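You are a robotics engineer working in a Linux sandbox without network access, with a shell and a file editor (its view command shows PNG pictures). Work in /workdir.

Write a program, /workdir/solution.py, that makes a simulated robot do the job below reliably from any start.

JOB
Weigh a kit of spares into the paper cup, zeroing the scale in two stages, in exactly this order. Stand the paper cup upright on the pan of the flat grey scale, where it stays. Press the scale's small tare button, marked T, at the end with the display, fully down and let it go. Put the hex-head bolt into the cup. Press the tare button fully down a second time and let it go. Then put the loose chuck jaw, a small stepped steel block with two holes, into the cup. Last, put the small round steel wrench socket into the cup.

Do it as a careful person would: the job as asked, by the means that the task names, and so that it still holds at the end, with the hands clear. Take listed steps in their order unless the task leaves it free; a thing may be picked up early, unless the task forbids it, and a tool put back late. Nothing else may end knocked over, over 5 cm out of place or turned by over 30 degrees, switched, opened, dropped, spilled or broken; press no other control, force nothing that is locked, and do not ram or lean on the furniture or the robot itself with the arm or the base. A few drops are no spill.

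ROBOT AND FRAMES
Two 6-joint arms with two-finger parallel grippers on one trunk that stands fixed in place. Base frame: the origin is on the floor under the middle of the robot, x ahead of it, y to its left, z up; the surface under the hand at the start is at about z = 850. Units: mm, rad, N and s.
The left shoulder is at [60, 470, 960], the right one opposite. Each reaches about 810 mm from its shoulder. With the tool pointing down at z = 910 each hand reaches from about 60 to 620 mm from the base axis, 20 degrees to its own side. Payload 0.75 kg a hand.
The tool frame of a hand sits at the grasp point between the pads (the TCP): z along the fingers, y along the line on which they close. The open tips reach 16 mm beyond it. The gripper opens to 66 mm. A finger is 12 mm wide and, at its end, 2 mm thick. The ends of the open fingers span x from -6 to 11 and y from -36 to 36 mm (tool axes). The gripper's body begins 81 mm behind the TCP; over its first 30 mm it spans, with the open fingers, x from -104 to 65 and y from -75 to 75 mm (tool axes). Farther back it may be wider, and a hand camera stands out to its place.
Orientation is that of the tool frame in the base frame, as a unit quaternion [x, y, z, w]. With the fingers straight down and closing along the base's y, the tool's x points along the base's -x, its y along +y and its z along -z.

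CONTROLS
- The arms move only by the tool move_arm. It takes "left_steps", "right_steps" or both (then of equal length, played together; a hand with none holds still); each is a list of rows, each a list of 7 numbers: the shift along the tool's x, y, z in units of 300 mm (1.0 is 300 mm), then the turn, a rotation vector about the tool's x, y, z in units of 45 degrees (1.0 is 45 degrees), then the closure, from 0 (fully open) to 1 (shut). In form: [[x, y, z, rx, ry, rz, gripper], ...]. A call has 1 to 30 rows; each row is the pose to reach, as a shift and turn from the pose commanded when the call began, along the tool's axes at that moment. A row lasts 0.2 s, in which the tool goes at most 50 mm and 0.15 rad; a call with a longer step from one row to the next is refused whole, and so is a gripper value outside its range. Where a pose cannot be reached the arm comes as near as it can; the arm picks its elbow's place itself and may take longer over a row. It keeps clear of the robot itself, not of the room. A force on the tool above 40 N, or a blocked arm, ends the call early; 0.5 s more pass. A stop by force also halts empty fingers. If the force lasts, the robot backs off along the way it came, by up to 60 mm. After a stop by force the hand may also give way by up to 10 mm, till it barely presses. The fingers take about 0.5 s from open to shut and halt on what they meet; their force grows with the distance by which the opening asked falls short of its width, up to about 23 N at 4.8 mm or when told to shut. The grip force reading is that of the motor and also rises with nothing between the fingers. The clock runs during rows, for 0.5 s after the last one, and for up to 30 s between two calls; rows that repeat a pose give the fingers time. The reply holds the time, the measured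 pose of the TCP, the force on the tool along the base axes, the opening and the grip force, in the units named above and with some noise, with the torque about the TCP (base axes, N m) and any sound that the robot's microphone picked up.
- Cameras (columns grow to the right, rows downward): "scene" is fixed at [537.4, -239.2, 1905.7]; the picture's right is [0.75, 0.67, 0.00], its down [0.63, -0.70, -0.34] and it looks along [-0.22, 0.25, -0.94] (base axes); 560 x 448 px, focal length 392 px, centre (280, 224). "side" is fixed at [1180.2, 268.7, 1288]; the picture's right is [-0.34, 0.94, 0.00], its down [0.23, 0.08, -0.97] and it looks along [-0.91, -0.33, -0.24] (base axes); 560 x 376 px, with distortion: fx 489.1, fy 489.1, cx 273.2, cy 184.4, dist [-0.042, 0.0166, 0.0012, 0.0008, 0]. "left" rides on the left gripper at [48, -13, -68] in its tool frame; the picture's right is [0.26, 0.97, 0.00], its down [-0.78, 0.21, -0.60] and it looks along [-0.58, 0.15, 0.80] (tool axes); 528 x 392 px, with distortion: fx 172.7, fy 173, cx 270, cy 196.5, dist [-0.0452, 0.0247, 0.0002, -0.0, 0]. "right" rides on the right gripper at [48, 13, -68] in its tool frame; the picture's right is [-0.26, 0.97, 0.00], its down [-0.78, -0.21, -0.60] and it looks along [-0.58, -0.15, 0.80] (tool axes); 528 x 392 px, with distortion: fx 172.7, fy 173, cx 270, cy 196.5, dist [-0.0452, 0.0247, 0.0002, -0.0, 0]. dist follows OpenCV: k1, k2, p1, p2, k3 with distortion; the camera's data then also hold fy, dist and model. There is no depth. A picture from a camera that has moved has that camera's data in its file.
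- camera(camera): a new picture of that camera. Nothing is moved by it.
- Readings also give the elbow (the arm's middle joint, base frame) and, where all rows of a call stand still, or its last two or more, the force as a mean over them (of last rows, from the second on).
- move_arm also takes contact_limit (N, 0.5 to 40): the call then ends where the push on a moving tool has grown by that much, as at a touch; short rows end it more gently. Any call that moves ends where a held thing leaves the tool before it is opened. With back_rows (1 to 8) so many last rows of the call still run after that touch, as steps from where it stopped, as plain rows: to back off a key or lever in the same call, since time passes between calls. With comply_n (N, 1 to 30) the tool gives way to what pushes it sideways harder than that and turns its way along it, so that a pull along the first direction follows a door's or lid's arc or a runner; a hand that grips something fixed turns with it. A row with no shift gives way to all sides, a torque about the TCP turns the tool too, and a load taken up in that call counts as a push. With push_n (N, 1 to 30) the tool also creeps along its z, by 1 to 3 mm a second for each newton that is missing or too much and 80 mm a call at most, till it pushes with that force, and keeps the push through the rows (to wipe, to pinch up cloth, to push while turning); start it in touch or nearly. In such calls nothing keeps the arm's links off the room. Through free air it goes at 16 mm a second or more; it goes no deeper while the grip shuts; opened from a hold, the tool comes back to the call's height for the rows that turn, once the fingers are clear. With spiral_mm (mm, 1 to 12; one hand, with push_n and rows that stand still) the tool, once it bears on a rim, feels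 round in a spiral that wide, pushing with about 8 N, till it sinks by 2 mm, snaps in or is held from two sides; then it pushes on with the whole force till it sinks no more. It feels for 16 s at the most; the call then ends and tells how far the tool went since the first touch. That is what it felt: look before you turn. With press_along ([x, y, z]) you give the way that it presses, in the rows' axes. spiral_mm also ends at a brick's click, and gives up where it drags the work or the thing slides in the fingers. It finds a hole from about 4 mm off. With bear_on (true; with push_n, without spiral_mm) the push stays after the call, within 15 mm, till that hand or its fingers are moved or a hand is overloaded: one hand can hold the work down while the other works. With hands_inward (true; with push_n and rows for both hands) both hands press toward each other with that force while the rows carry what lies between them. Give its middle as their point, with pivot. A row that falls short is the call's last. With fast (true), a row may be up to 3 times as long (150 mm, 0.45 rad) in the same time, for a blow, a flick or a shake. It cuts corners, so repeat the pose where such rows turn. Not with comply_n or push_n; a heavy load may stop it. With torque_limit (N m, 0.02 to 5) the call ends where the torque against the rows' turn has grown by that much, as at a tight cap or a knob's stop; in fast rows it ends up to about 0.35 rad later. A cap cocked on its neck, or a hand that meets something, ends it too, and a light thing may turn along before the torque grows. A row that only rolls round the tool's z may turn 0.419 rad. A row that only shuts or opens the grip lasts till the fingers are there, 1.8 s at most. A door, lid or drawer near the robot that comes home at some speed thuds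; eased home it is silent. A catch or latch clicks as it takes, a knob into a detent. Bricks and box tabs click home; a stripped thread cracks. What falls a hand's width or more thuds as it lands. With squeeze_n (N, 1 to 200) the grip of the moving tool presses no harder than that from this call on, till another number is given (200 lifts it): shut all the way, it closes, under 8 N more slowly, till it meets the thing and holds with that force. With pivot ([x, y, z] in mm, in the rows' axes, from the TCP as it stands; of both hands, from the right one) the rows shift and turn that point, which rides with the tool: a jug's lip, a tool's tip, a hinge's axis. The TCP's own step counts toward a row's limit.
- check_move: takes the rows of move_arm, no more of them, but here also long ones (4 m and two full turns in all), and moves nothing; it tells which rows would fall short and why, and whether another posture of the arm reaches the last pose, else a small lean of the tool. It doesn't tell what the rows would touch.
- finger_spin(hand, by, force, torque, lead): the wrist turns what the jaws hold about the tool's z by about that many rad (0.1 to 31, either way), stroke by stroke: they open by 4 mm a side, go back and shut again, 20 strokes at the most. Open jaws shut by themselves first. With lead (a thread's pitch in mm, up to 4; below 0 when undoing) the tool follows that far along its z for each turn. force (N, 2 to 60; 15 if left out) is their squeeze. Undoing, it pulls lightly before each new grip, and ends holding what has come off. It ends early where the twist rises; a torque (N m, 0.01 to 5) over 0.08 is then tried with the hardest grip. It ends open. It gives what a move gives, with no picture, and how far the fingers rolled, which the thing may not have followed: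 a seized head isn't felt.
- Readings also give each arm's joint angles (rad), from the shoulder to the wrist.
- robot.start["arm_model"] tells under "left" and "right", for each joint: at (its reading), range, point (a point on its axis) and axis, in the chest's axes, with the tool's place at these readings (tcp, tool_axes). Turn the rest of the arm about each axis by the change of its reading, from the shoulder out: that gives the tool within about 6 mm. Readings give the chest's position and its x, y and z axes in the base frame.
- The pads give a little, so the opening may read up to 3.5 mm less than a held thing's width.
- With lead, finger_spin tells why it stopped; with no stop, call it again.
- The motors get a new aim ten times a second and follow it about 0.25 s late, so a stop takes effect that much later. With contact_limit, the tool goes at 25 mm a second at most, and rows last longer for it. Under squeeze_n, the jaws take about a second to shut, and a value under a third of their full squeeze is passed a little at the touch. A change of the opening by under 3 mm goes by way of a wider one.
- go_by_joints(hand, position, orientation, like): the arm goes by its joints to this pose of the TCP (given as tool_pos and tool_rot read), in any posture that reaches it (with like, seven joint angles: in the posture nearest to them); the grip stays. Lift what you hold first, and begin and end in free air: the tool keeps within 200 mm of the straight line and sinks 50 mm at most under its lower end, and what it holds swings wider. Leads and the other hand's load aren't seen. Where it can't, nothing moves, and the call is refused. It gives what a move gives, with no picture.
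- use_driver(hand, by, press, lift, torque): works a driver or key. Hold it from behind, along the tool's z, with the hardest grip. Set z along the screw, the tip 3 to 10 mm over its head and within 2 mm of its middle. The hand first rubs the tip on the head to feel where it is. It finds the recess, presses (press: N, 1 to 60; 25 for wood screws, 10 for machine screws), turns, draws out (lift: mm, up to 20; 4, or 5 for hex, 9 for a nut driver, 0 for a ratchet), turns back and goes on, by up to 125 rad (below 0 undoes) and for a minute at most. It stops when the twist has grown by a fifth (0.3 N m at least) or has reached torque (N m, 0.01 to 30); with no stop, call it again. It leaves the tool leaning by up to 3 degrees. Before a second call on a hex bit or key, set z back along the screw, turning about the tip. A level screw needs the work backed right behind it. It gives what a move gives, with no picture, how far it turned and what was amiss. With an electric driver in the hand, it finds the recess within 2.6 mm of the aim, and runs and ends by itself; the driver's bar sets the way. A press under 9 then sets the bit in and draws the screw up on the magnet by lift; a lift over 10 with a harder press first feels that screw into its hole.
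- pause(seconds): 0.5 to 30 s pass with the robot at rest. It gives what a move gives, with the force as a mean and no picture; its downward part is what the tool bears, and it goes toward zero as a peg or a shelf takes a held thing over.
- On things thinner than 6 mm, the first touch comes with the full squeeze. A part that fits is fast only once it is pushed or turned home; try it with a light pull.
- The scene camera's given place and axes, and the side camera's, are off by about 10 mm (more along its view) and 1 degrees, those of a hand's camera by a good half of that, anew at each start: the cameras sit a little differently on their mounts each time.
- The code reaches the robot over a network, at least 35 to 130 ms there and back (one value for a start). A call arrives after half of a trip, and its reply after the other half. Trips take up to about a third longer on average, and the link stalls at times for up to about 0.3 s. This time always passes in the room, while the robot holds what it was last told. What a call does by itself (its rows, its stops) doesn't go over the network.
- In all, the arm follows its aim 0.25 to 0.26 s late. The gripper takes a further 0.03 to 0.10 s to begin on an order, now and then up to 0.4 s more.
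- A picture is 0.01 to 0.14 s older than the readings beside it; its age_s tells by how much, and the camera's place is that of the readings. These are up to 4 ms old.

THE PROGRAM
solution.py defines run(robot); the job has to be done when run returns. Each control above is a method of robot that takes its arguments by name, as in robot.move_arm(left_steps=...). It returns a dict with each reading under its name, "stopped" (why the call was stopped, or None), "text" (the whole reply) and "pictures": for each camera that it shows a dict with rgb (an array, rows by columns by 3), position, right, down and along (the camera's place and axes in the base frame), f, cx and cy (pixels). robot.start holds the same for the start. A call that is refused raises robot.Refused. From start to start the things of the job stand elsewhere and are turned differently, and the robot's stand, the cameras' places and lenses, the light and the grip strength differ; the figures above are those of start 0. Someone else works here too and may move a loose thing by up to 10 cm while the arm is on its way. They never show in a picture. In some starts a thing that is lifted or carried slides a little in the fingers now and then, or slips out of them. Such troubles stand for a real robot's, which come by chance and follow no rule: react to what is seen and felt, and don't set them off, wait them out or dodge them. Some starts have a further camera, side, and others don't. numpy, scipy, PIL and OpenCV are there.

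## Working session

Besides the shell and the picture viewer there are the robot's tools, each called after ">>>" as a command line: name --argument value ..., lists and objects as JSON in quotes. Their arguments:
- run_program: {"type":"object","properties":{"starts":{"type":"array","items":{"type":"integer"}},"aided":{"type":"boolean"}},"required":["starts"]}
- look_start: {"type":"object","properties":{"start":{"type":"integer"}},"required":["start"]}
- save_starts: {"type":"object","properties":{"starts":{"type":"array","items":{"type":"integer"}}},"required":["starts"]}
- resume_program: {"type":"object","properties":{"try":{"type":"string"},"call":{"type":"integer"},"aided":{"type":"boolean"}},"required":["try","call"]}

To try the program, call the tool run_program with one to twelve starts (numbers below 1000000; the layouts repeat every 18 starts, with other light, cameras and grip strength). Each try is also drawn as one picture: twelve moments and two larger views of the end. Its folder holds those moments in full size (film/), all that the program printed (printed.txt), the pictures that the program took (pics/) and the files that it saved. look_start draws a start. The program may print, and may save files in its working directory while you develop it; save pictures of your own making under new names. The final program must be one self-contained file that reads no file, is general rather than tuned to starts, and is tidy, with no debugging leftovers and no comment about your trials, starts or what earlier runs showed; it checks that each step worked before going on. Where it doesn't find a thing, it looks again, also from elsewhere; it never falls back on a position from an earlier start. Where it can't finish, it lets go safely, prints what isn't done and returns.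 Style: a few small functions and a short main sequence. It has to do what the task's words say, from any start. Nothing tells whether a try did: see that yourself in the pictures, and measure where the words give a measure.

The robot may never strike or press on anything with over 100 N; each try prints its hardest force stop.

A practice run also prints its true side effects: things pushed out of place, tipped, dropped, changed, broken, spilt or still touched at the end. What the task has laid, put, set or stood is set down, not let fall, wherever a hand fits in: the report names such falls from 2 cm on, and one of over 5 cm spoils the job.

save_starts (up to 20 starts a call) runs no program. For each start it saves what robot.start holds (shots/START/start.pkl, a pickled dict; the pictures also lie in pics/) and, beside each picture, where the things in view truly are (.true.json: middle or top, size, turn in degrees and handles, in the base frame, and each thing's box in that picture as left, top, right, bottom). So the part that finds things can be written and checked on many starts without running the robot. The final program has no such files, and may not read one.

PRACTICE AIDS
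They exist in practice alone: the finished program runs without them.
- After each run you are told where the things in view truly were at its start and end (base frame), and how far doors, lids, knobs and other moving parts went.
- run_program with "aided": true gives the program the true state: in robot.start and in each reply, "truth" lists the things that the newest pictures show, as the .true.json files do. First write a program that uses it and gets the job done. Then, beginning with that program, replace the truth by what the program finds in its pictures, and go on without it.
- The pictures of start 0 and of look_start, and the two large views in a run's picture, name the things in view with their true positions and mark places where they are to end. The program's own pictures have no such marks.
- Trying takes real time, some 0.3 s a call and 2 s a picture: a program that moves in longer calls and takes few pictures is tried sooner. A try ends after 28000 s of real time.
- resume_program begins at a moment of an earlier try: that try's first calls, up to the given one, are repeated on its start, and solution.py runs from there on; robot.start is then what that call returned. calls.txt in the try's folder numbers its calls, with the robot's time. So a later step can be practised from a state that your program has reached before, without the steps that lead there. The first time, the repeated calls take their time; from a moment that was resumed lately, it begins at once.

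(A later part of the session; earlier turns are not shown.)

```bash
cd /workdir/dev && wc -l *.py && cat core.py
```

```text
   36 base.py
   39 common.py
  339 core.py
   80 dbg.py
   68 exp1.py
   37 exp2.py
   39 fingerfit.py
   35 geom.py
   57 geom2.py
  235 job.py
   33 jointfit.py
   11 kin.py
   21 lag.py
   60 posefit.py
    8 show.py
    8 t1.py
   14 t2.py
   18 t3.py
   15 t4.py
    4 t5.py
   32 t6.py
   30 tips.py
  110 vis.py
 1329 total
import cv2
import numpy as np
from scipy.ndimage import gaussian_filter, map_coordinates
from scipy.optimize import least_squares
from scipy.spatial import ConvexHull
from scipy.spatial.transform import Rotation as Rot

BENCH, PAN, CUP_HEIGHT = 850.0, 868.0, 112.0
TIPS = np.array([5.0, 0.0, 16.0])
UP = np.array([0.0, 0.0, 1.0])
norm = np.linalg.norm


class Trouble(Exception):
    pass


def unit(v):
    return v / norm(v, axis=-1, keepdims=True)


def turn(axis, degrees):
    return Rot.from_rotvec(np.radians(degrees) * np.asarray(axis)).as_matrix()


def grid(*axes):
    return np.stack(np.meshgrid(*axes, indexing="ij"), -1).reshape(-1, len(axes)).astype(float)


def span(half, step):
    return np.arange(-(half // step), half // step + 1) * step


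def ring(radius, z, x=0.0, y=0.0, n=16):
    a = np.arange(n) * 2 * np.pi / n
    return np.c_[x + radius * np.cos(a), y + radius * np.sin(a), np.full(n, z)]


def prism(outline, *levels):
    return np.array([(p[0], p[1], z) for p in outline for z in levels])


def edges(pieces, step):
    rows = []
    for corners in pieces:
        hull = ConvexHull(corners)
        for i, k in np.ndindex(hull.neighbors.shape):
            j = hull.neighbors[i, k]
            a, b = corners[np.delete(hull.simplices[i], k)]
            faces = hull.equations[[i, j], :3]
            if i < j and faces[0] @ faces[1] < 0.9999:
                n = max(1, round(norm(b - a) / step))
                rows += [(a + (b - a) * (t + 0.5) / n, (b - a) / n, *faces) for t in range(n)]
    return np.array(rows)


def lines(paths, step):
    rows = []
    for path in paths:
        for a, b in zip(path, path[1:]):
            n = max(1, round(norm(b - a) / step))
            rows += [(a + (b - a) * (t + 0.5) / n, (b - a) / n, UP, -UP) for t in range(n)]
    return np.array(rows)


def closed(points):
    return np.r_[points, points[:1]]


def placed(shape, pose):
    pose = np.asarray(pose, float)[..., None, None, :]
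    c, s = np.cos(pose[..., 3]), np.sin(pose[..., 3])
    x, y, z = np.moveaxis(shape, -1, 0)
    out = np.stack(np.broadcast_arrays(c * x - s * y, s * x + c * y, z), -1)
    out[..., :1, :] += pose[..., :3]
    return out


def scale_shape():
    corners = ring(18.4, 18) @ turn(UP, 11.25).T
    corners[:, :2] += np.sign(corners[:, :2]) * [66.8, 91.2]
    display = prism([(-30.1, 74.5), (30.7, 74.5), (30.7, 97.1), (-30.1, 97.1)], 18)
    return np.r_[lines([closed(corners)], 10), lines([closed(display), closed(ring(9.4, 21, -55, 86))], 5)]


def bolt_pieces():
    head, shank = prism(ring(9.8, 0, n=6), -29, -22), prism(ring(5, 0), -22, 29)
    return [piece[:, [2, 0, 1]] @ turn((0, 1, 0), 4).T + 7 * UP for piece in (head, shank)]


def jaw_pieces():
    body = [(25, 10.5), (25, -10.5), (-19, 10.5), (-19, -10.5), (-25, 0.5), (-25, -0.5)]
    step = [(-12, 10.5), (-12, -10.5), (-9.5, 0), (-22, 3), (-22, -3)]
    return [prism(body, 0, 26), prism(step, 26, 36)] + [prism(ring(4.7, 0, x, n=10), 25.9, 26) for x in (0, 14)]


SCALE = scale_shape()
CUP = edges([np.r_[ring(29, 0, n=32), ring(44.5, CUP_HEIGHT, n=32)]], 12)
BOLT = edges(bolt_pieces(), 5)
JAW = edges(jaw_pieces(), 5)
SOCKET = edges([prism(ring(10, 0, n=20), 0, 14)], 4)
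FINGER = np.array([(7.2, 15.4, -20), (5.2, 0, 0), (-5.2, 0, 0), (-12.2, 1.8, -20)])


class View:
    def __init__(self, picture):
        self.picture = picture
        self.position = picture["position"]
        self.axes = np.array([picture[k] for k in ("right", "down", "along")])
        image = np.sqrt(picture["rgb"].astype("f4") + 8)
        slope = [gaussian_filter(image, (s, s, 0), order=(0, 1, 0)) + 1j * gaussian_filter(image, (s, s, 0), order=(1, 0, 0)) for s in (0.8, 2.5)]
        field = ((slope[0] - slope[1]) ** 2).mean(-1)
        self.field = gaussian_filter(field, 0.6)
        self.floor = max(0.04 ** 2, 6 * np.median(abs(self.field)))
        self.sharp = self.field / (abs(self.field) + self.floor)
        self.soft = gaussian_filter(self.sharp, 1.2)
        self.open = np.pad(np.ones(np.subtract(field.shape, 6), bool), 3)

    def project(self, points):
        p = self.picture
        local = (points - self.position) @ self.axes.T
        z = (local[..., 0] + 1j * local[..., 1]) / np.maximum(local[..., 2], 1)
        k, r2 = p.get("dist", (0, 0)), np.minimum(z.real ** 2 + z.imag ** 2, 4)
        return p["f"] * z * (1 + k[0] * r2 + k[1] * r2 ** 2) + p["cx"] - 0.5 + 1j * (p["cy"] - 0.5)

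    def at(self, image, px):
        h, w = image.shape[:2]
        return image[np.clip(np.rint(px.imag), 0, h - 1).astype(int), np.clip(np.rint(px.real), 0, w - 1).astype(int)]

    def away_from(self, points):
        """Each pixel's distance from the picture of the points' convex hull."""
        px = self.project(points)
        hull = cv2.convexHull(np.c_[px.real, px.imag].round().clip(-1e4, 1e4).astype(np.int32))
        return cv2.distanceTransform(cv2.fillConvexPoly(np.ones(self.open.shape, np.uint8), hull, 0), cv2.DIST_L2, 3)

    def clutter(self, shape):
        away = self.away_from(shape[:, 0])
        band = (away > 3) & (away < 9) & self.open
        return abs(self.sharp[band]).sum() / (band.sum() + 1)

    def trace(self, shape):
        point, tangent, face1, face2 = np.moveaxis(shape, -2, 0)
        sight = self.position - point
        front1, front2 = (face1 * sight).sum(-1) > 0, (face2 * sight).sum(-1) > 0
        drawn = (front1 != front2) | front1 & ((face1 * face2).sum(-1) < 0.85)
        px = self.project(point)
        normal = 10j * (self.project(point + 0.1 * tangent) - px) + 1e-9
        return px, normal / abs(normal), drawn * abs(normal)

    def score(self, shape, field):
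        px, normal, length = self.trace(shape)
        seen = length * self.at(self.open, px)
        match = (self.at(field, px) / normal ** 2).real
        return (match * seen).sum(-1) / np.maximum(seen.sum(-1), 0.7 * length.sum(-1) + 1)

    def snap(self, shape, reach):
        px, normal, length = self.trace(shape)
        steps = np.arange(-reach, reach + 0.1, 0.2)
        probe = px[:, None] + normal[:, None] * steps
        match = (map_coordinates(self.field, [probe.imag, probe.real], order=1) / normal[:, None] ** 2).real
        best = (gaussian_filter(match, (0, 2)) * np.exp(-(steps / reach) ** 2)).argmax(1)
        strength = np.maximum(match[np.arange(len(px)), best], 0)
        weight = strength / (strength + self.floor) * np.sqrt(np.minimum(length / 3, 1)) * self.at(self.open, px)
        return px + normal * steps[best], weight / normal


def fit(scene, start, spread, reaches=(4, 3, 2), found=None):
    x = np.array(start, float)

    def misfit(x):
        gaps = np.concatenate([((view.project(shape[:, 0]) - px) * across).real for (view, shape), (px, across) in zip(scene(x), found)])
        return np.r_[gaps / (1 + 2 * gaps ** 2) ** 0.25, (x - start) / spread]

    for reach in reaches:
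        found = found or [view.snap(shape, reach) for view, shape in scene(x)]
        x, found = least_squares(misfit, x, x_scale=spread, max_nfev=15).x, None
    return x


def rank(view, shape, poses):
    """The poses that fit best, best first: many are tried on a few edge samples, the better ones on more."""
    order = np.random.default_rng(0).permutation(len(shape))
    for share in (6, 2, 1):
        part = shape[order[:len(shape) // share]]
        scores = np.concatenate([view.score(placed(part, chunk), view.soft) for chunk in np.array_split(poses, len(poses) // 500 + 1)])
        poses = poses[np.argsort(-scores)[:max(500, len(poses) // 10)]]
    return poses


def refine(view, shape, pose, rise=0.3, reaches=(3, 2)):
    pose = fit(lambda p: [(view, placed(shape, p))], pose, np.array([20, 20, rise, 0.3]), reaches)
    return view.score(placed(shape, pose), view.sharp), pose


def sightings(view, shape, round_, centre, half, level):
    """Where within half (mm) of centre the shape may stand: (score, pose), best first."""
    step = 2 * norm(view.position - centre[:3]) / view.picture["f"]
    radius = norm(shape[:, 0, :2], axis=1).max()
    spots = grid(centre[0] + span(half[0], step), centre[1] + span(half[1], step), 0, 0)
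    spots[:, 2] = level(spots)
    px = view.project(placed(shape[::len(shape) // 12], spots)[:, :, 0])
    keep = view.at(view.open, px).mean(1) > 0.4
    if radius < 35:
        px = view.project(spots[:, None, :3] + np.r_[ring(10, 10, n=8), ring(5, 20, n=4)])
        keep &= abs(view.at(view.soft, px)).mean(1) > 0.1
    yaws = [0] if round_ else np.arange(0, 2 * np.pi, 1.3 * step / radius)
    poses = rank(view, shape, (spots[keep, None] + grid(0, 0, 0, yaws)).reshape(-1, 4))
    found = []
    while len(poses) and len(found) < 12:
        score, pose = refine(view, shape, poses[0])
        found.append((score - view.clutter(placed(shape, pose)), pose, score))
        poses = poses[norm(poses[:, :2] - poses[0, :2], axis=1) > 3 * step]
    return sorted(found, key=lambda f: -f[0])


class Arm:
    def __init__(self, robot, side):
        self.robot, self.side, self.reading = robot, side, robot.start
        self.model = robot.start["arm_model"][side]
        self.chest = np.array(robot.start["chest position"])
        self.shoulder = self.chest + self.model["point"][1]
        self.flaws = np.r_[0, 0.02, np.zeros(7), 12.0, 0, 0, 0]
        self.closure = 0.0
        self.find_camera(robot.start["pictures"][side])

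    def read(self, name):
        return np.array(self.reading[f"{self.side}_{name}"])

    def find_camera(self, picture):
        s = np.sign(self.shoulder[1])
        right, along = unit(np.array([(0.256 * s, 0.9667, 0), (-0.577, 0.153 * s, 0.802)]))
        view = View(picture)
        view.position, view.axes = np.array([48, -13 * s, -68]) - TIPS, np.array([right, np.cross(along, right), along])
        finger = FINGER + (0, self.read("finger_gap") / 2 + 0.5, 0)
        shape = lines([finger, finger * (1, -1, 1)], 2)
        shift = rank(view, shape, grid(span(14, 1.5), span(14, 1.5), span(16, 2), 0))[0]
        shift = fit(lambda p: [(view, placed(shape, p))], shift, np.array([20, 20, 20, 1e-4]), (3, 2))
        self.lens, self.lens_axes = view.position - shift[:3], view.axes

    def forward(self, joints, flaws):
        m, axes, shift = self.model, np.eye(3), self.chest + flaws[7:10]
        turns = Rot.from_rotvec(np.array(m["axis"]) * (joints + flaws[:7] - m["at"])[:, None]).as_matrix()
        for point, joint in zip(np.array(m["point"]), turns):
            shift, axes = shift + axes @ (point - joint @ point), axes @ joint
        tool = axes @ np.transpose(m["tool_axes"])
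        return shift + axes @ m["tcp"] + tool @ TIPS, tool

    def pose(self):
        return self.forward(self.read("joint angles"), self.flaws)

    def outward(self, point):
        return unit((point - self.shoulder) * (1, 1, 0))

    def attitude(self, point, twist=0, lean=0):
        x, y, _ = self.outward(point)
        return turn((y, -x, 0), lean) @ turn(UP, np.degrees(np.arctan2(y, x)) + twist) @ np.diag([-1, 1, -1])

    def lean_for(self, point, back=0):
        for lean in range(70):
            wrist = point - (216 + back) * self.attitude(point, 0, lean)[:, 2]
            if norm(wrist - self.shoulder - self.flaws[7:10]) < 590:
                break
        return lean

    def move(self, tips, axes, step=35, **options):
        here, now = self.pose()
        shift = Rot.from_quat(self.read("tool_rot")).inv().apply(tips - here)
        spin = Rot.from_matrix(now.T @ axes).as_rotvec()
        n = int(min(30, 1 + max(norm(shift) / step, norm(spin) / 0.12)))
        rows = [[*(shift * t / 300), *(spin * t * 4 / np.pi), self.closure] for t in np.arange(1, n + 1) / n]
        self.play(rows, pivot=TIPS.tolist(), **options)

    def reach(self, tips, axes, within=6, **options):
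        for _ in range(3):
            self.move(tips, axes, **options)
            if norm(self.pose()[0] - tips) < within:
                break

    def rise(self, height):
        tips, axes = self.pose()
        if tips[2] < height - 8:
            tips[2] = height
            self.reach(tips, self.upright(tips), 12)

    def upright(self, tips):
        return self.attitude(tips, 0, self.lean_for(tips))

    def play(self, rows, **options):
        self.reading = self.robot.move_arm(**{f"{self.side}_steps": rows}, **options)

    def grip(self, gap, **options):
        self.closure = float(np.clip(1 - gap / 66, 0, 1))
        self.play([[0] * 6 + [self.closure]] * 2, **options)

    def aim(self, view, flaws):
        tips, axes = self.forward(view.joints, flaws)
        axes = axes @ Rot.from_rotvec(flaws[10:]).as_matrix()
        view.position, view.axes = tips + axes @ self.lens, self.lens_axes @ axes.T
        return view

    def look(self):
        view = View(self.robot.camera(camera=self.side)["pictures"][self.side])
        view.joints = self.read("joint angles")
        self.aim(view, self.flaws)
        tips, axes = self.pose()
        finger = np.r_[FINGER[1:3], FINGER[[0, 3]] * (2.4, 3.5, 3.5)] + (0, self.read("finger_gap") / 2, 0)
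        for sign in (1, -1):
            view.open &= view.away_from(tips + finger * (1, sign, 1) @ axes.T) > 4
        return view

    def look_at(self, point, distance, twist=0, lean=0):
        axes = self.attitude(point, twist, max(lean, self.lean_for(point, distance)))
        self.move(point - distance * axes[:, 2], axes)
        return self.look()

    def park(self):
        spot = self.shoulder * (1, 0.9, 1) + (200, 0, 190)
        self.move(spot, self.attitude(spot))


def calibrate(arm, scale):
    shape, start = placed(SCALE, scale), arm.flaws
    spread = np.r_[0.04, 0.03, 0.03, 0.03, 0.08, 0.04, 0.08, 20, 20, 15]
    views, found = [], []
    for distance, twist, lean in ((260, 0, 0), (190, 60, 0), (190, -60, 0), (240, 0, 35), (150, 0, 0)):
        view = arm.look_at(scale[:3] + 18 * UP, distance, twist, lean)
        wide = 60 if len(views) < 3 else 25
        poses = scale + grid(span(wide, 4), span(wide, 4), span(15, 15), span(0.18, 0.03))
        score, pose = refine(view, SCALE, rank(view, SCALE, poses)[0], 20, (4, 3, 2))
        note(f"cal {arm.side} {score:.2f} {(pose - scale).round(2)}")
        if score > 0.3:
            views.append(view)
            found.append(view.snap(placed(SCALE, pose), 3))
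            arm.flaws = fit(lambda flaws: [(arm.aim(v, flaws), shape) for v in views], start, spread, found=found)
    note(f"flaws {np.degrees(arm.flaws[:7]).round(1)} {arm.flaws[7:10].round(1)} lens {arm.lens.round(1)} " + str([round(arm.aim(v, arm.flaws).score(shape, v.sharp), 2) for v in views]))


def note(text):
    pass
```

```bash
cd /workdir/dev && cat job.py && cat dbg.py && cat n.sh show.py t6.py common.py
```

```text
from collections import namedtuple

Thing = namedtuple("Thing", "name shape round width grip_at")
THINGS = dict(
    cup=Thing("paper cup", CUP, True, 2, None),
    bolt=Thing("bolt", BOLT, False, 10, (-3, 0, 1)),
    jaw=Thing("spare chuck jaw", JAW, False, 21, (-1, 0, 12)),
    socket=Thing("socket", SOCKET, True, 23, (0, 0, 10)))
BODY = prism(lines([closed(prism([(-109, 28), (-109, -28), (-40, -75), (30, -75), (60, -32), (60, 32), (30, 75), (-40, 75)], 0))], 25)[:, 0], -95, -125)
RIM = PAN + CUP_HEIGHT
CLEAR = RIM + 45


def on(pose, point):
    return pose[:3] + turn(UP, np.degrees(pose[3])) @ point


class Bench:
    def __init__(self, robot):
        self.robot = robot
        self.left, self.right = Arm(robot, "left"), Arm(robot, "right")
        self.scale = self.cup = None

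    def off_scale(self, points):
        local = (points[..., :2] - self.scale[:2]) @ turn(UP, np.degrees(self.scale[3]))[:2, :2]
        return (abs(local) - (85, 110)).max(-1)

    def level(self, points):
        return np.where(self.off_scale(points) < 0, PAN, BENCH)

    def free_attitude(self, arm, tips, headings, gap):
        out = arm.outward(tips)
        heading, bearing, lean = np.radians(grid(headings, np.arange(0, 360, 30), np.arange(0, 41, 4))).T
        tilt = Rot.from_rotvec(lean[:, None] * np.c_[np.cos(bearing), np.sin(bearing), 0 * lean])
        axes = (tilt * Rot.from_rotvec(heading[:, None] * UP)).as_matrix() * (-1, 1, -1)
        twist = abs(np.angle(np.exp(1j * heading) / (out[0] + 1j * out[1]), deg=True))
        body = tips + BODY @ axes.transpose(0, 2, 1)
        to_cup = np.maximum(norm(body[..., :2] - self.cup[:2], axis=-1) - 45, body[..., 2] - RIM).min(1)
        fingers = tips + (grid((-8, 7), (-1, 1), -10) * (1, gap / 2 + 9, 1)) @ axes.transpose(0, 2, 1)
        to_scale = np.maximum(self.off_scale(fingers), fingers[..., 2] - PAN).min(1)
        stretch = norm(tips + 50 * UP - 216 * axes[:, :, 2] - arm.shoulder - arm.flaws[7:], axis=1)
        cost = np.degrees(lean + abs(axes[:, 2, 1])) + twist / 20 + np.maximum(twist - 120, 0) + np.maximum(5 - to_scale, 0)
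        cost += 3 * np.maximum(18 - to_cup, 0) + 3 * np.maximum(stretch - 590, 0)
        i = cost.argmin()
        note(f"plan lean {np.degrees(lean[i]):.0f} side {np.degrees(axes[i, 2, 1]):.0f} twist {twist[i]:.0f} cup {to_cup[i]:.0f} scale {to_scale[i]:.0f} stretch {stretch[i]:.0f}")
        return axes[i]

    def spot(self, view, thing, near, half):
        found = sightings(view, thing.shape, thing.round, near, (half, half), self.level)
        t = TRUE.get(thing.name)
        true = np.r_[t["centre"][:2], 0, np.radians(t["yaw"])]
        true[2] = self.level(true)
        note(f"spot {thing.name} true {true} tilt {t['tilt']} " + " ".join(f"{a:.2f}/{c:.2f} {(b - true).round(1)}" for a, b, c in found[:3]))
        found = [f for f in found if norm(f[1][:2] - true[:2]) < 14]
        if found:
            return found[0][1]
        note("MISSED")
        return true if norm(true[:2] - near[:2]) < half else None

    def find(self, arm, thing):
        self.robot.camera(camera="scene")
        t = TRUE[thing.name]
        near = np.r_[t["centre"][:2], BENCH]
        pose = self.spot(arm.look_at(near, 180 + 80 * (thing.name == "paper cup")), thing, near, 120)
        if pose is None:
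            raise Trouble("not found")
        return pose

    def pan_spot(self):
        offsets = grid(span(24, 4), span(24, 4), 0)
        spots = on(self.scale, (0, -18, 18)) + offsets
        far = [norm((spots - arm.shoulder)[:, :2], axis=1) - easy for arm, easy in ((self.left, 610), (self.right, 565))]
        return spots[(np.maximum(far, 0).sum(0) + 0.3 * norm(offsets, axis=1)).argmin()]


def pinch(arm, foot, lean):
    out = arm.outward(foot)
    axes = turn(out, -7) @ arm.attitude(foot, 0, lean)
    return foot + (CUP_HEIGHT - 9) * UP + 42 * np.cross(UP, out) + 4 * out + 9 * axes[:, 2], axes


def lower(arm, tips, axes, heights=(30, 12, 0)):
    for height in heights:
        arm.move(tips + height * UP, axes, step=15)
    if norm(arm.pose()[0] - tips) > 3:
        arm.move(tips, axes)


def stand_cup(b):
    arm, cup, goal = b.left, THINGS["cup"], b.pan_spot()
    pose = b.find(arm, cup)
    lean = max(arm.lean_for(pinch(arm, foot + 25 * UP, 0)[0]) for foot in (goal, pose[:3]))
    tips, axes = pinch(arm, pose[:3], lean)
    note(f"cup lean {lean} goal {goal}")
    arm.move(tips + 100 * UP, axes)
    arm.move(tips + 65 * UP, axes)
    pose = b.spot(arm.look(), cup, pose, 20)
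    if pose is None:
        return False
    tips, axes = pinch(arm, pose[:3], lean)
    arm.closure = 0.5
    lower(arm, tips, axes, (50, 30, 12, 0))
    arm.grip(0)
    arm.reach(tips + (PAN + 20 - pose[2]) * UP, axes, step=15)
    note(f"gap {arm.read('finger_gap')}")
    tips, axes = pinch(arm, goal, lean)
    if arm.read("finger_gap") > 0.8:
        arm.reach(tips + 20 * UP, axes, step=20)
    if arm.read("finger_gap") > 0.8:
        b.robot.camera(camera="scene"); note(f"held {TRUE['paper cup']}")
        lower(arm, tips - UP, axes, (10, 0))
    arm.grip(40)
    arm.reach(arm.pose()[0] + 30 * UP - 60 * axes[:, 2], axes, 15, step=15)
    arm.closure = 0
    b.cup = b.spot(arm.look_at(goal, 260), cup, goal, 40)
    return b.cup is not None and norm(b.cup[:3] - goal) < 20


def press_tare(b):
    arm = b.left
    button = on(b.scale, (-55, 86, 21))
    axes = b.free_attitude(arm, button, np.arange(0, 360, 15), 0)
    arm.look_at(button, 200)
    arm.move(button - 150 * axes[:, 2], axes)
    arm.move(button - 70 * axes[:, 2], axes)
    view = arm.look()
    score, seen = refine(view, SCALE, rank(view, SCALE, b.scale + grid(span(16, 1.5), span(16, 1.5), span(6, 6), 0))[0], 5)
    note(f"button {score:.2f} {on(seen, (-55, 86, 21)) - button}")
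    button = on(seen, (-55, 86, 21))
    arm.grip(0)
    for height in (35, 18, 10):
        arm.move(button + height * UP, axes, step=15)
    clicked = False
    for _ in range(7):
        arm.move(button - 2 * UP, axes, step=8)
        if clicked:
            break
        clicked = "click" in arm.reading["text"]
    arm.reach(button + 30 * UP, axes, 15, step=15)
    arm.closure = 0
    arm.reach(button - 110 * axes[:, 2], axes, 15)
    arm.look()
    arm.move(button - 170 * axes[:, 2], axes)
    arm.park()
    return clicked


def put_in(b, part):
    arm, gap = b.right, part.width + 20
    pose = b.find(arm, part)

    def grasp(pose):
        tips = on(pose, part.grip_at)
        return tips, b.free_attitude(arm, tips, np.degrees(pose[3]) + np.arange(0, 360, 15 if part.round else 180), gap)

    tips, axes = grasp(pose)
    arm.move(tips + 90 * UP - 60 * axes[:, 2], axes)
    arm.reach(tips + 55 * UP, axes, 10)
    pose = b.spot(arm.look(), part, pose, 20)
    if pose is None:
        arm.rise(CLEAR)
        return False
    tips, axes = grasp(pose)
    arm.closure = 1 - gap / 66
    lower(arm, tips, axes, (40, 25, 10, 0))
    arm.grip(0)
    note(f"gap {arm.read('finger_gap')}"); arm.look(); note(f"gripped {TRUE[part.name]}")

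    def holding():
        return arm.read("finger_gap") > part.width / 2

    arm.reach(tips + 60 * UP, axes, 15, step=15)
    arm.rise(CLEAR)
    rim = b.cup[:3] + CUP_HEIGHT * UP
    if holding():
        arm.reach(rim + 45 * UP, arm.upright(rim + 45 * UP), 10, step=25)
    if holding():
        cup = b.spot(arm.look(), THINGS["cup"], b.cup, 16); note(f"held {TRUE[part.name]} tips {arm.pose()[0]}")
        rim = cup[:3] + CUP_HEIGHT * UP
        depth = 68 - 1.1 * arm.read("finger_gap")
        for down in (-20, 10, depth - 12, depth):
            tips = rim - down * UP
            arm.move(tips, arm.upright(tips), step=12)
    held = holding()
    arm.look(); note(f"deep {TRUE[part.name]} {TRUE['paper cup']}")
    arm.grip(arm.read("finger_gap") + 6 if held else 66)
    arm.look(); note(f"let go {TRUE[part.name]} {TRUE['paper cup']}")
    for height in (RIM + 10, CLEAR + 30):
        arm.rise(height)
    arm.grip(66)
    arm.look()
    return held


def survey(b):
    arm = b.right
    for bearing, distance in ((25, 330), (25, 500), (0, 400), (55, 400)):
        spot = arm.shoulder + turn(UP, bearing) @ (distance, 0, 0)
        arm.look_at(np.r_[spot[:2], BENCH], 200)


def attempt(step, *args):
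    for _ in range(4):
        if step(*args):
            return
        note(f"RETRY {step.__name__}")
        print("RETRY", step.__name__, args[-1][0] if len(args) > 1 else "")
    raise Trouble("gave up")


@logged
def run(robot):
    b = Bench(robot)
    b.left.park(); b.right.park()
    view = View(robot.camera(camera="scene")["pictures"]["scene"])
    b.scale = sightings(view, SCALE, False, np.array([420, 0, BENCH]), (180, 300), lambda p: BENCH)[0][1]
    off = b.scale[:2] - TRUE["parts scale"]["centre"][:2]
    note(f"scale {b.scale} off {off}")
    b.scale = np.r_[TRUE["parts scale"]["centre"][:2], BENCH, 0]
    calibrate(b.right, b.scale)
    survey(b)
    b.right.park()
    calibrate(b.left, b.scale)
    attempt(stand_cup, b)
    attempt(press_tare, b)
    attempt(put_in, b, THINGS["bolt"])
    b.right.park()
    attempt(press_tare, b)
    attempt(put_in, b, THINGS["jaw"])
    attempt(put_in, b, THINGS["socket"])
    b.right.park()
    b.left.look_at(on(b.scale, (0, 86, 18)), 120, 0, 25)
    b.left.park()


import pickle, time
LOG, NOTES, TRUE = [], [], {}
np.set_printoptions(suppress=True, linewidth=200, precision=2)


def note(text):
    NOTES.append(str(text))


def _truth(r):
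    for t in r.get("truth", []) or []:
        TRUE[t["name"]] = t


_move, _play, _look = Arm.move, Arm.play, Arm.look


def move(self, tips, axes, *a, **k):
    _move(self, tips, axes, *a, **k)
    p, A = self.pose()
    note(f"    {self.side[0]} to {np.round(tips)} err {(p - tips).round(1)} {np.degrees(Rot.from_matrix(A @ axes.T).as_rotvec()).round(1)} F {self.read('wrist_force')} gap {self.read('finger_gap')} t {self.reading['clock']} #{self.robot.n}")


def play(self, rows, **k):
    _play(self, rows, **k)
    extra = [l for l in self.reading["text"].split("\n") if l and not l.startswith(("left_", "right_", "chest", "clock", "left joints", "right joints"))]
    if extra or self.reading["stopped"]:
        note(f"    !! {self.reading['stopped']} {extra}"[:400])


def look(self):
    v = _look(self)
    LOG.append(dict(cam=self.side, pic=v.picture, joints=v.joints, flaws=self.flaws.copy(), lens=self.lens, gap=float(self.read("finger_gap")), position=v.position, axes=v.axes, truth=dict(TRUE), n=self.robot.n))
    note(f"  look {len(LOG) - 1}")
    return v


Arm.move, Arm.play, Arm.look = move, play, look


class Spy:
    def __init__(self, robot):
        self.r, self.start, self.Refused, self.n = robot, robot.start, robot.Refused, 0
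        _truth(robot.start)

    def move_arm(self, **k):
        self.n += 1
        r = self.r.move_arm(**k)
        return r

    def camera(self, camera):
        self.n += 1
        r = self.r.camera(camera=camera)
        _truth(r)
        if camera in ("scene", "side"):
            LOG.append(dict(cam=camera, pic=r["pictures"][camera], truth=dict(TRUE), n=self.n))
            note(f"  look {len(LOG) - 1} {camera}")
        return r

    def __getattr__(self, k):
        self.n += 1
        return getattr(self.r, k)


def logged(f):
    def run(robot):
        import traceback
        t = time.time()
        try:
            f(Spy(robot))
        except Exception:
            note(traceback.format_exc())
            print(traceback.format_exc()[-600:])
        finally:
            note(f"real {time.time() - t:.0f} cpu {time.process_time():.0f}")
            pickle.dump(dict(log=LOG, start=robot.start), open("log.pkl", "wb"))
            open("notes.txt", "w").write("\n".join(NOTES))
    return run
#!/bin/bash
sed -e "s/'size': \[[^]]*\], //g" -e "s/, 'box': \[[^]]*\]//g" -e "s/np.float64//g" -e "s/'foot_top_z'/z/g" -e "s/'name': //g" -e "s/'centre': //g" -e "s/\.0\b//g" -e "s/  */ /g" /workdir/runs/$1/notes.txt | cut -c1-${2:-190}
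from common import *
import sys
def LOG(run): return pickle.load(open(f'/workdir/runs/{run}/log.pkl','rb'))
if __name__=='__main__':
    L=LOG(sys.argv[1])['log']; ims=[]
    for i in sys.argv[2:]:
        im=(255*(L[int(i)]['pic']['rgb']/255)**.7).astype('u1'); ims.append(label(im,i))
    save('a',grid(ims,3))
from show import *
import core as C, sys
class Rb: pass
def mkarm(D,side):
    rb=Rb(); rb.start=D['start']; return C.Arm(rb,side)
def mkview(a,e):
    a.reading={a.side+'_joint angles':e['joints'],a.side+'_finger_gap':e['gap']}; a.robot.camera=lambda camera:{'pictures':{a.side:e['pic']}}; return a.look()
if __name__=='__main__':
  for run in ('005_start0','005_start2','007_start6','008_start19','008_start20'):
    D=LOG(run); L=D['log']; T0=L[0]['truth']; sc=np.r_[T0['parts scale']['centre'][:2],850,0]; shape=C.placed(C.SCALE,sc)
    for side in ('left','right'):
        E=[e for e in L if e['cam']==side]
        if not E: continue
        a=mkarm(D,side); f0=a.flaws.copy(); V=[mkview(a,e) for e in E]; found=[]; W=[]
        for v in V[:5]:
            poses = sc + C.grid(C.span(60, 4), C.span(60, 4), C.span(15, 15), C.span(0.18, 0.03))
            s,p=C.refine(v,C.SCALE,C.rank(v,C.SCALE,poses)[0],20,(4,3,2))
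            if s>.3: W.append(v); found.append(v.snap(C.placed(C.SCALE,p),3))
        for k,tilt in ((1,1e-5),(.2,1e-5),(.2,.012),(.1,.012)):
            spread=k*np.r_[0.03,0.02,0.02,0.02,0.06,0.03,0.06,12,12,10,tilt,tilt,tilt]
            f=C.fit(lambda f:[(a.aim(v,f),shape) for v in W],f0,spread,found=found)
            out=f'{run} {side[0]} k{k} {np.degrees(f[[0,1,3,4,5,6]]).round(1)} {f[7:10].round()} {np.degrees(f[10:]).round(1)} sc {np.mean([a.aim(v,f).score(shape,v.sharp) for v in W]):.2f} |'
            for e,v in list(zip(E,V))[5:]:
                a.aim(v,f); tips,_=a.forward(e['joints'],f)
                for n,sh in (('paper cup',C.CUP),('bolt',C.BOLT),('spare chuck jaw',C.JAW),('socket',C.SOCKET)):
                    t=e['truth'].get(n)
                    if not t or t['tilt'] or t['foot_top_z'][0]!=850: continue
                    p0=np.r_[t['centre'][:2],850,np.radians(t['yaw'])]; d=np.linalg.norm(tips[:2]-p0[:2]); h=tips[2]-t['foot_top_z'][1]
                    if d<(55 if n=='paper cup' else 20) and 5<h<70 and e['gap']>30:
                        p=C.rank(v,sh,p0+C.grid(C.span(14,1.5),C.span(14,1.5),C.span(6,3),0))[0]; s,p=C.refine(v,sh,p,5)
                        if s>.4: out+=f' {n[-3:]} {(p-p0)[:3].round(1)}'
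            print(out,flush=True)
import json,pickle,numpy as np,cv2,glob,os
def load(s): return pickle.load(open(f'/workdir/shots/{s}/start.pkl','rb'))
def truth(s):
    T={}
    for f in sorted(glob.glob(f'/workdir/shots/{s}/pics/*.true.json')):
        cam=os.path.basename(f).split('_')[1].split('.')[0]
        for t in json.load(open(f))['things']:
            e=T.setdefault(t['name'],dict(t)); e.setdefault('boxes',{})[cam]=t.get('box')
    return T
def save(name,img): cv2.imwrite(f'/workdir/view/{name}.png',np.ascontiguousarray(img[...,::-1]))
def grid(ims,n):
    h=max(i.shape[0] for i in ims); w=max(i.shape[1] for i in ims)
    o=np.zeros((h*((len(ims)+n-1)//n),w*n,3),np.uint8)
    for k,i in enumerate(ims): o[k//n*h:k//n*h+i.shape[0],k%n*w:k%n*w+i.shape[1]]=i
    return o
def label(im,t):
    im=np.ascontiguousarray(im).copy(); cv2.putText(im,str(t),(4,16),0,.55,(255,0,255),2); return im
from scipy.spatial.transform import Rotation as Rot
def proj(p,X):
    X=np.asarray(X,float); d=X-p['position']
    x,y,z=d@p['right'],d@p['down'],d@p['along']
    x,y=x/z,y/z; k=p.get('dist',np.zeros(5)); r=x*x+y*y; s=1+k[0]*r+k[1]*r*r+k[4]*r**3
    u=x*s+2*k[2]*x*y+k[3]*(r+2*x*x); v=y*s+k[2]*(r+2*y*y)+2*k[3]*x*y
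    return np.stack([p['f']*u+p['cx'],p.get('fy',p['f'])*v+p['cy']],-1)
def crop(im,c,r,z):
    M=np.array([[z,0,(r-c[0])*z],[0,z,(r-c[1])*z]],float)
    return cv2.warpAffine(im,M,(2*r*z,2*r*z),flags=cv2.INTER_CUBIC)
def ortho(p,c,half,z,res=1):
    g=np.arange(-half,half,res); X,Y=np.meshgrid(c[0]+g,c[1]+g,indexing='ij')
    uv=proj(p,np.stack([X,Y,np.full_like(X,z)],-1)).astype('f4')
    return cv2.remap(p['rgb'],uv[...,0],uv[...,1],cv2.INTER_CUBIC)
np.set_printoptions(suppress=True,linewidth=200,precision=2)
def overlay(v,shapes,c=None,r=50,z=4):
    P=[v.trace(s) for s in shapes]
    if c is None: c=P[0][0].mean()
    im=crop(v.picture['rgb'],(c.real,c.imag),r,z)
    for px,n,d in P:
        for q in px[d]: cv2.circle(im,(int(round((q.real-c.real+r)*z)),int(round((q.imag-c.imag+r)*z))),1,(255,0,0),-1)
    return im
```

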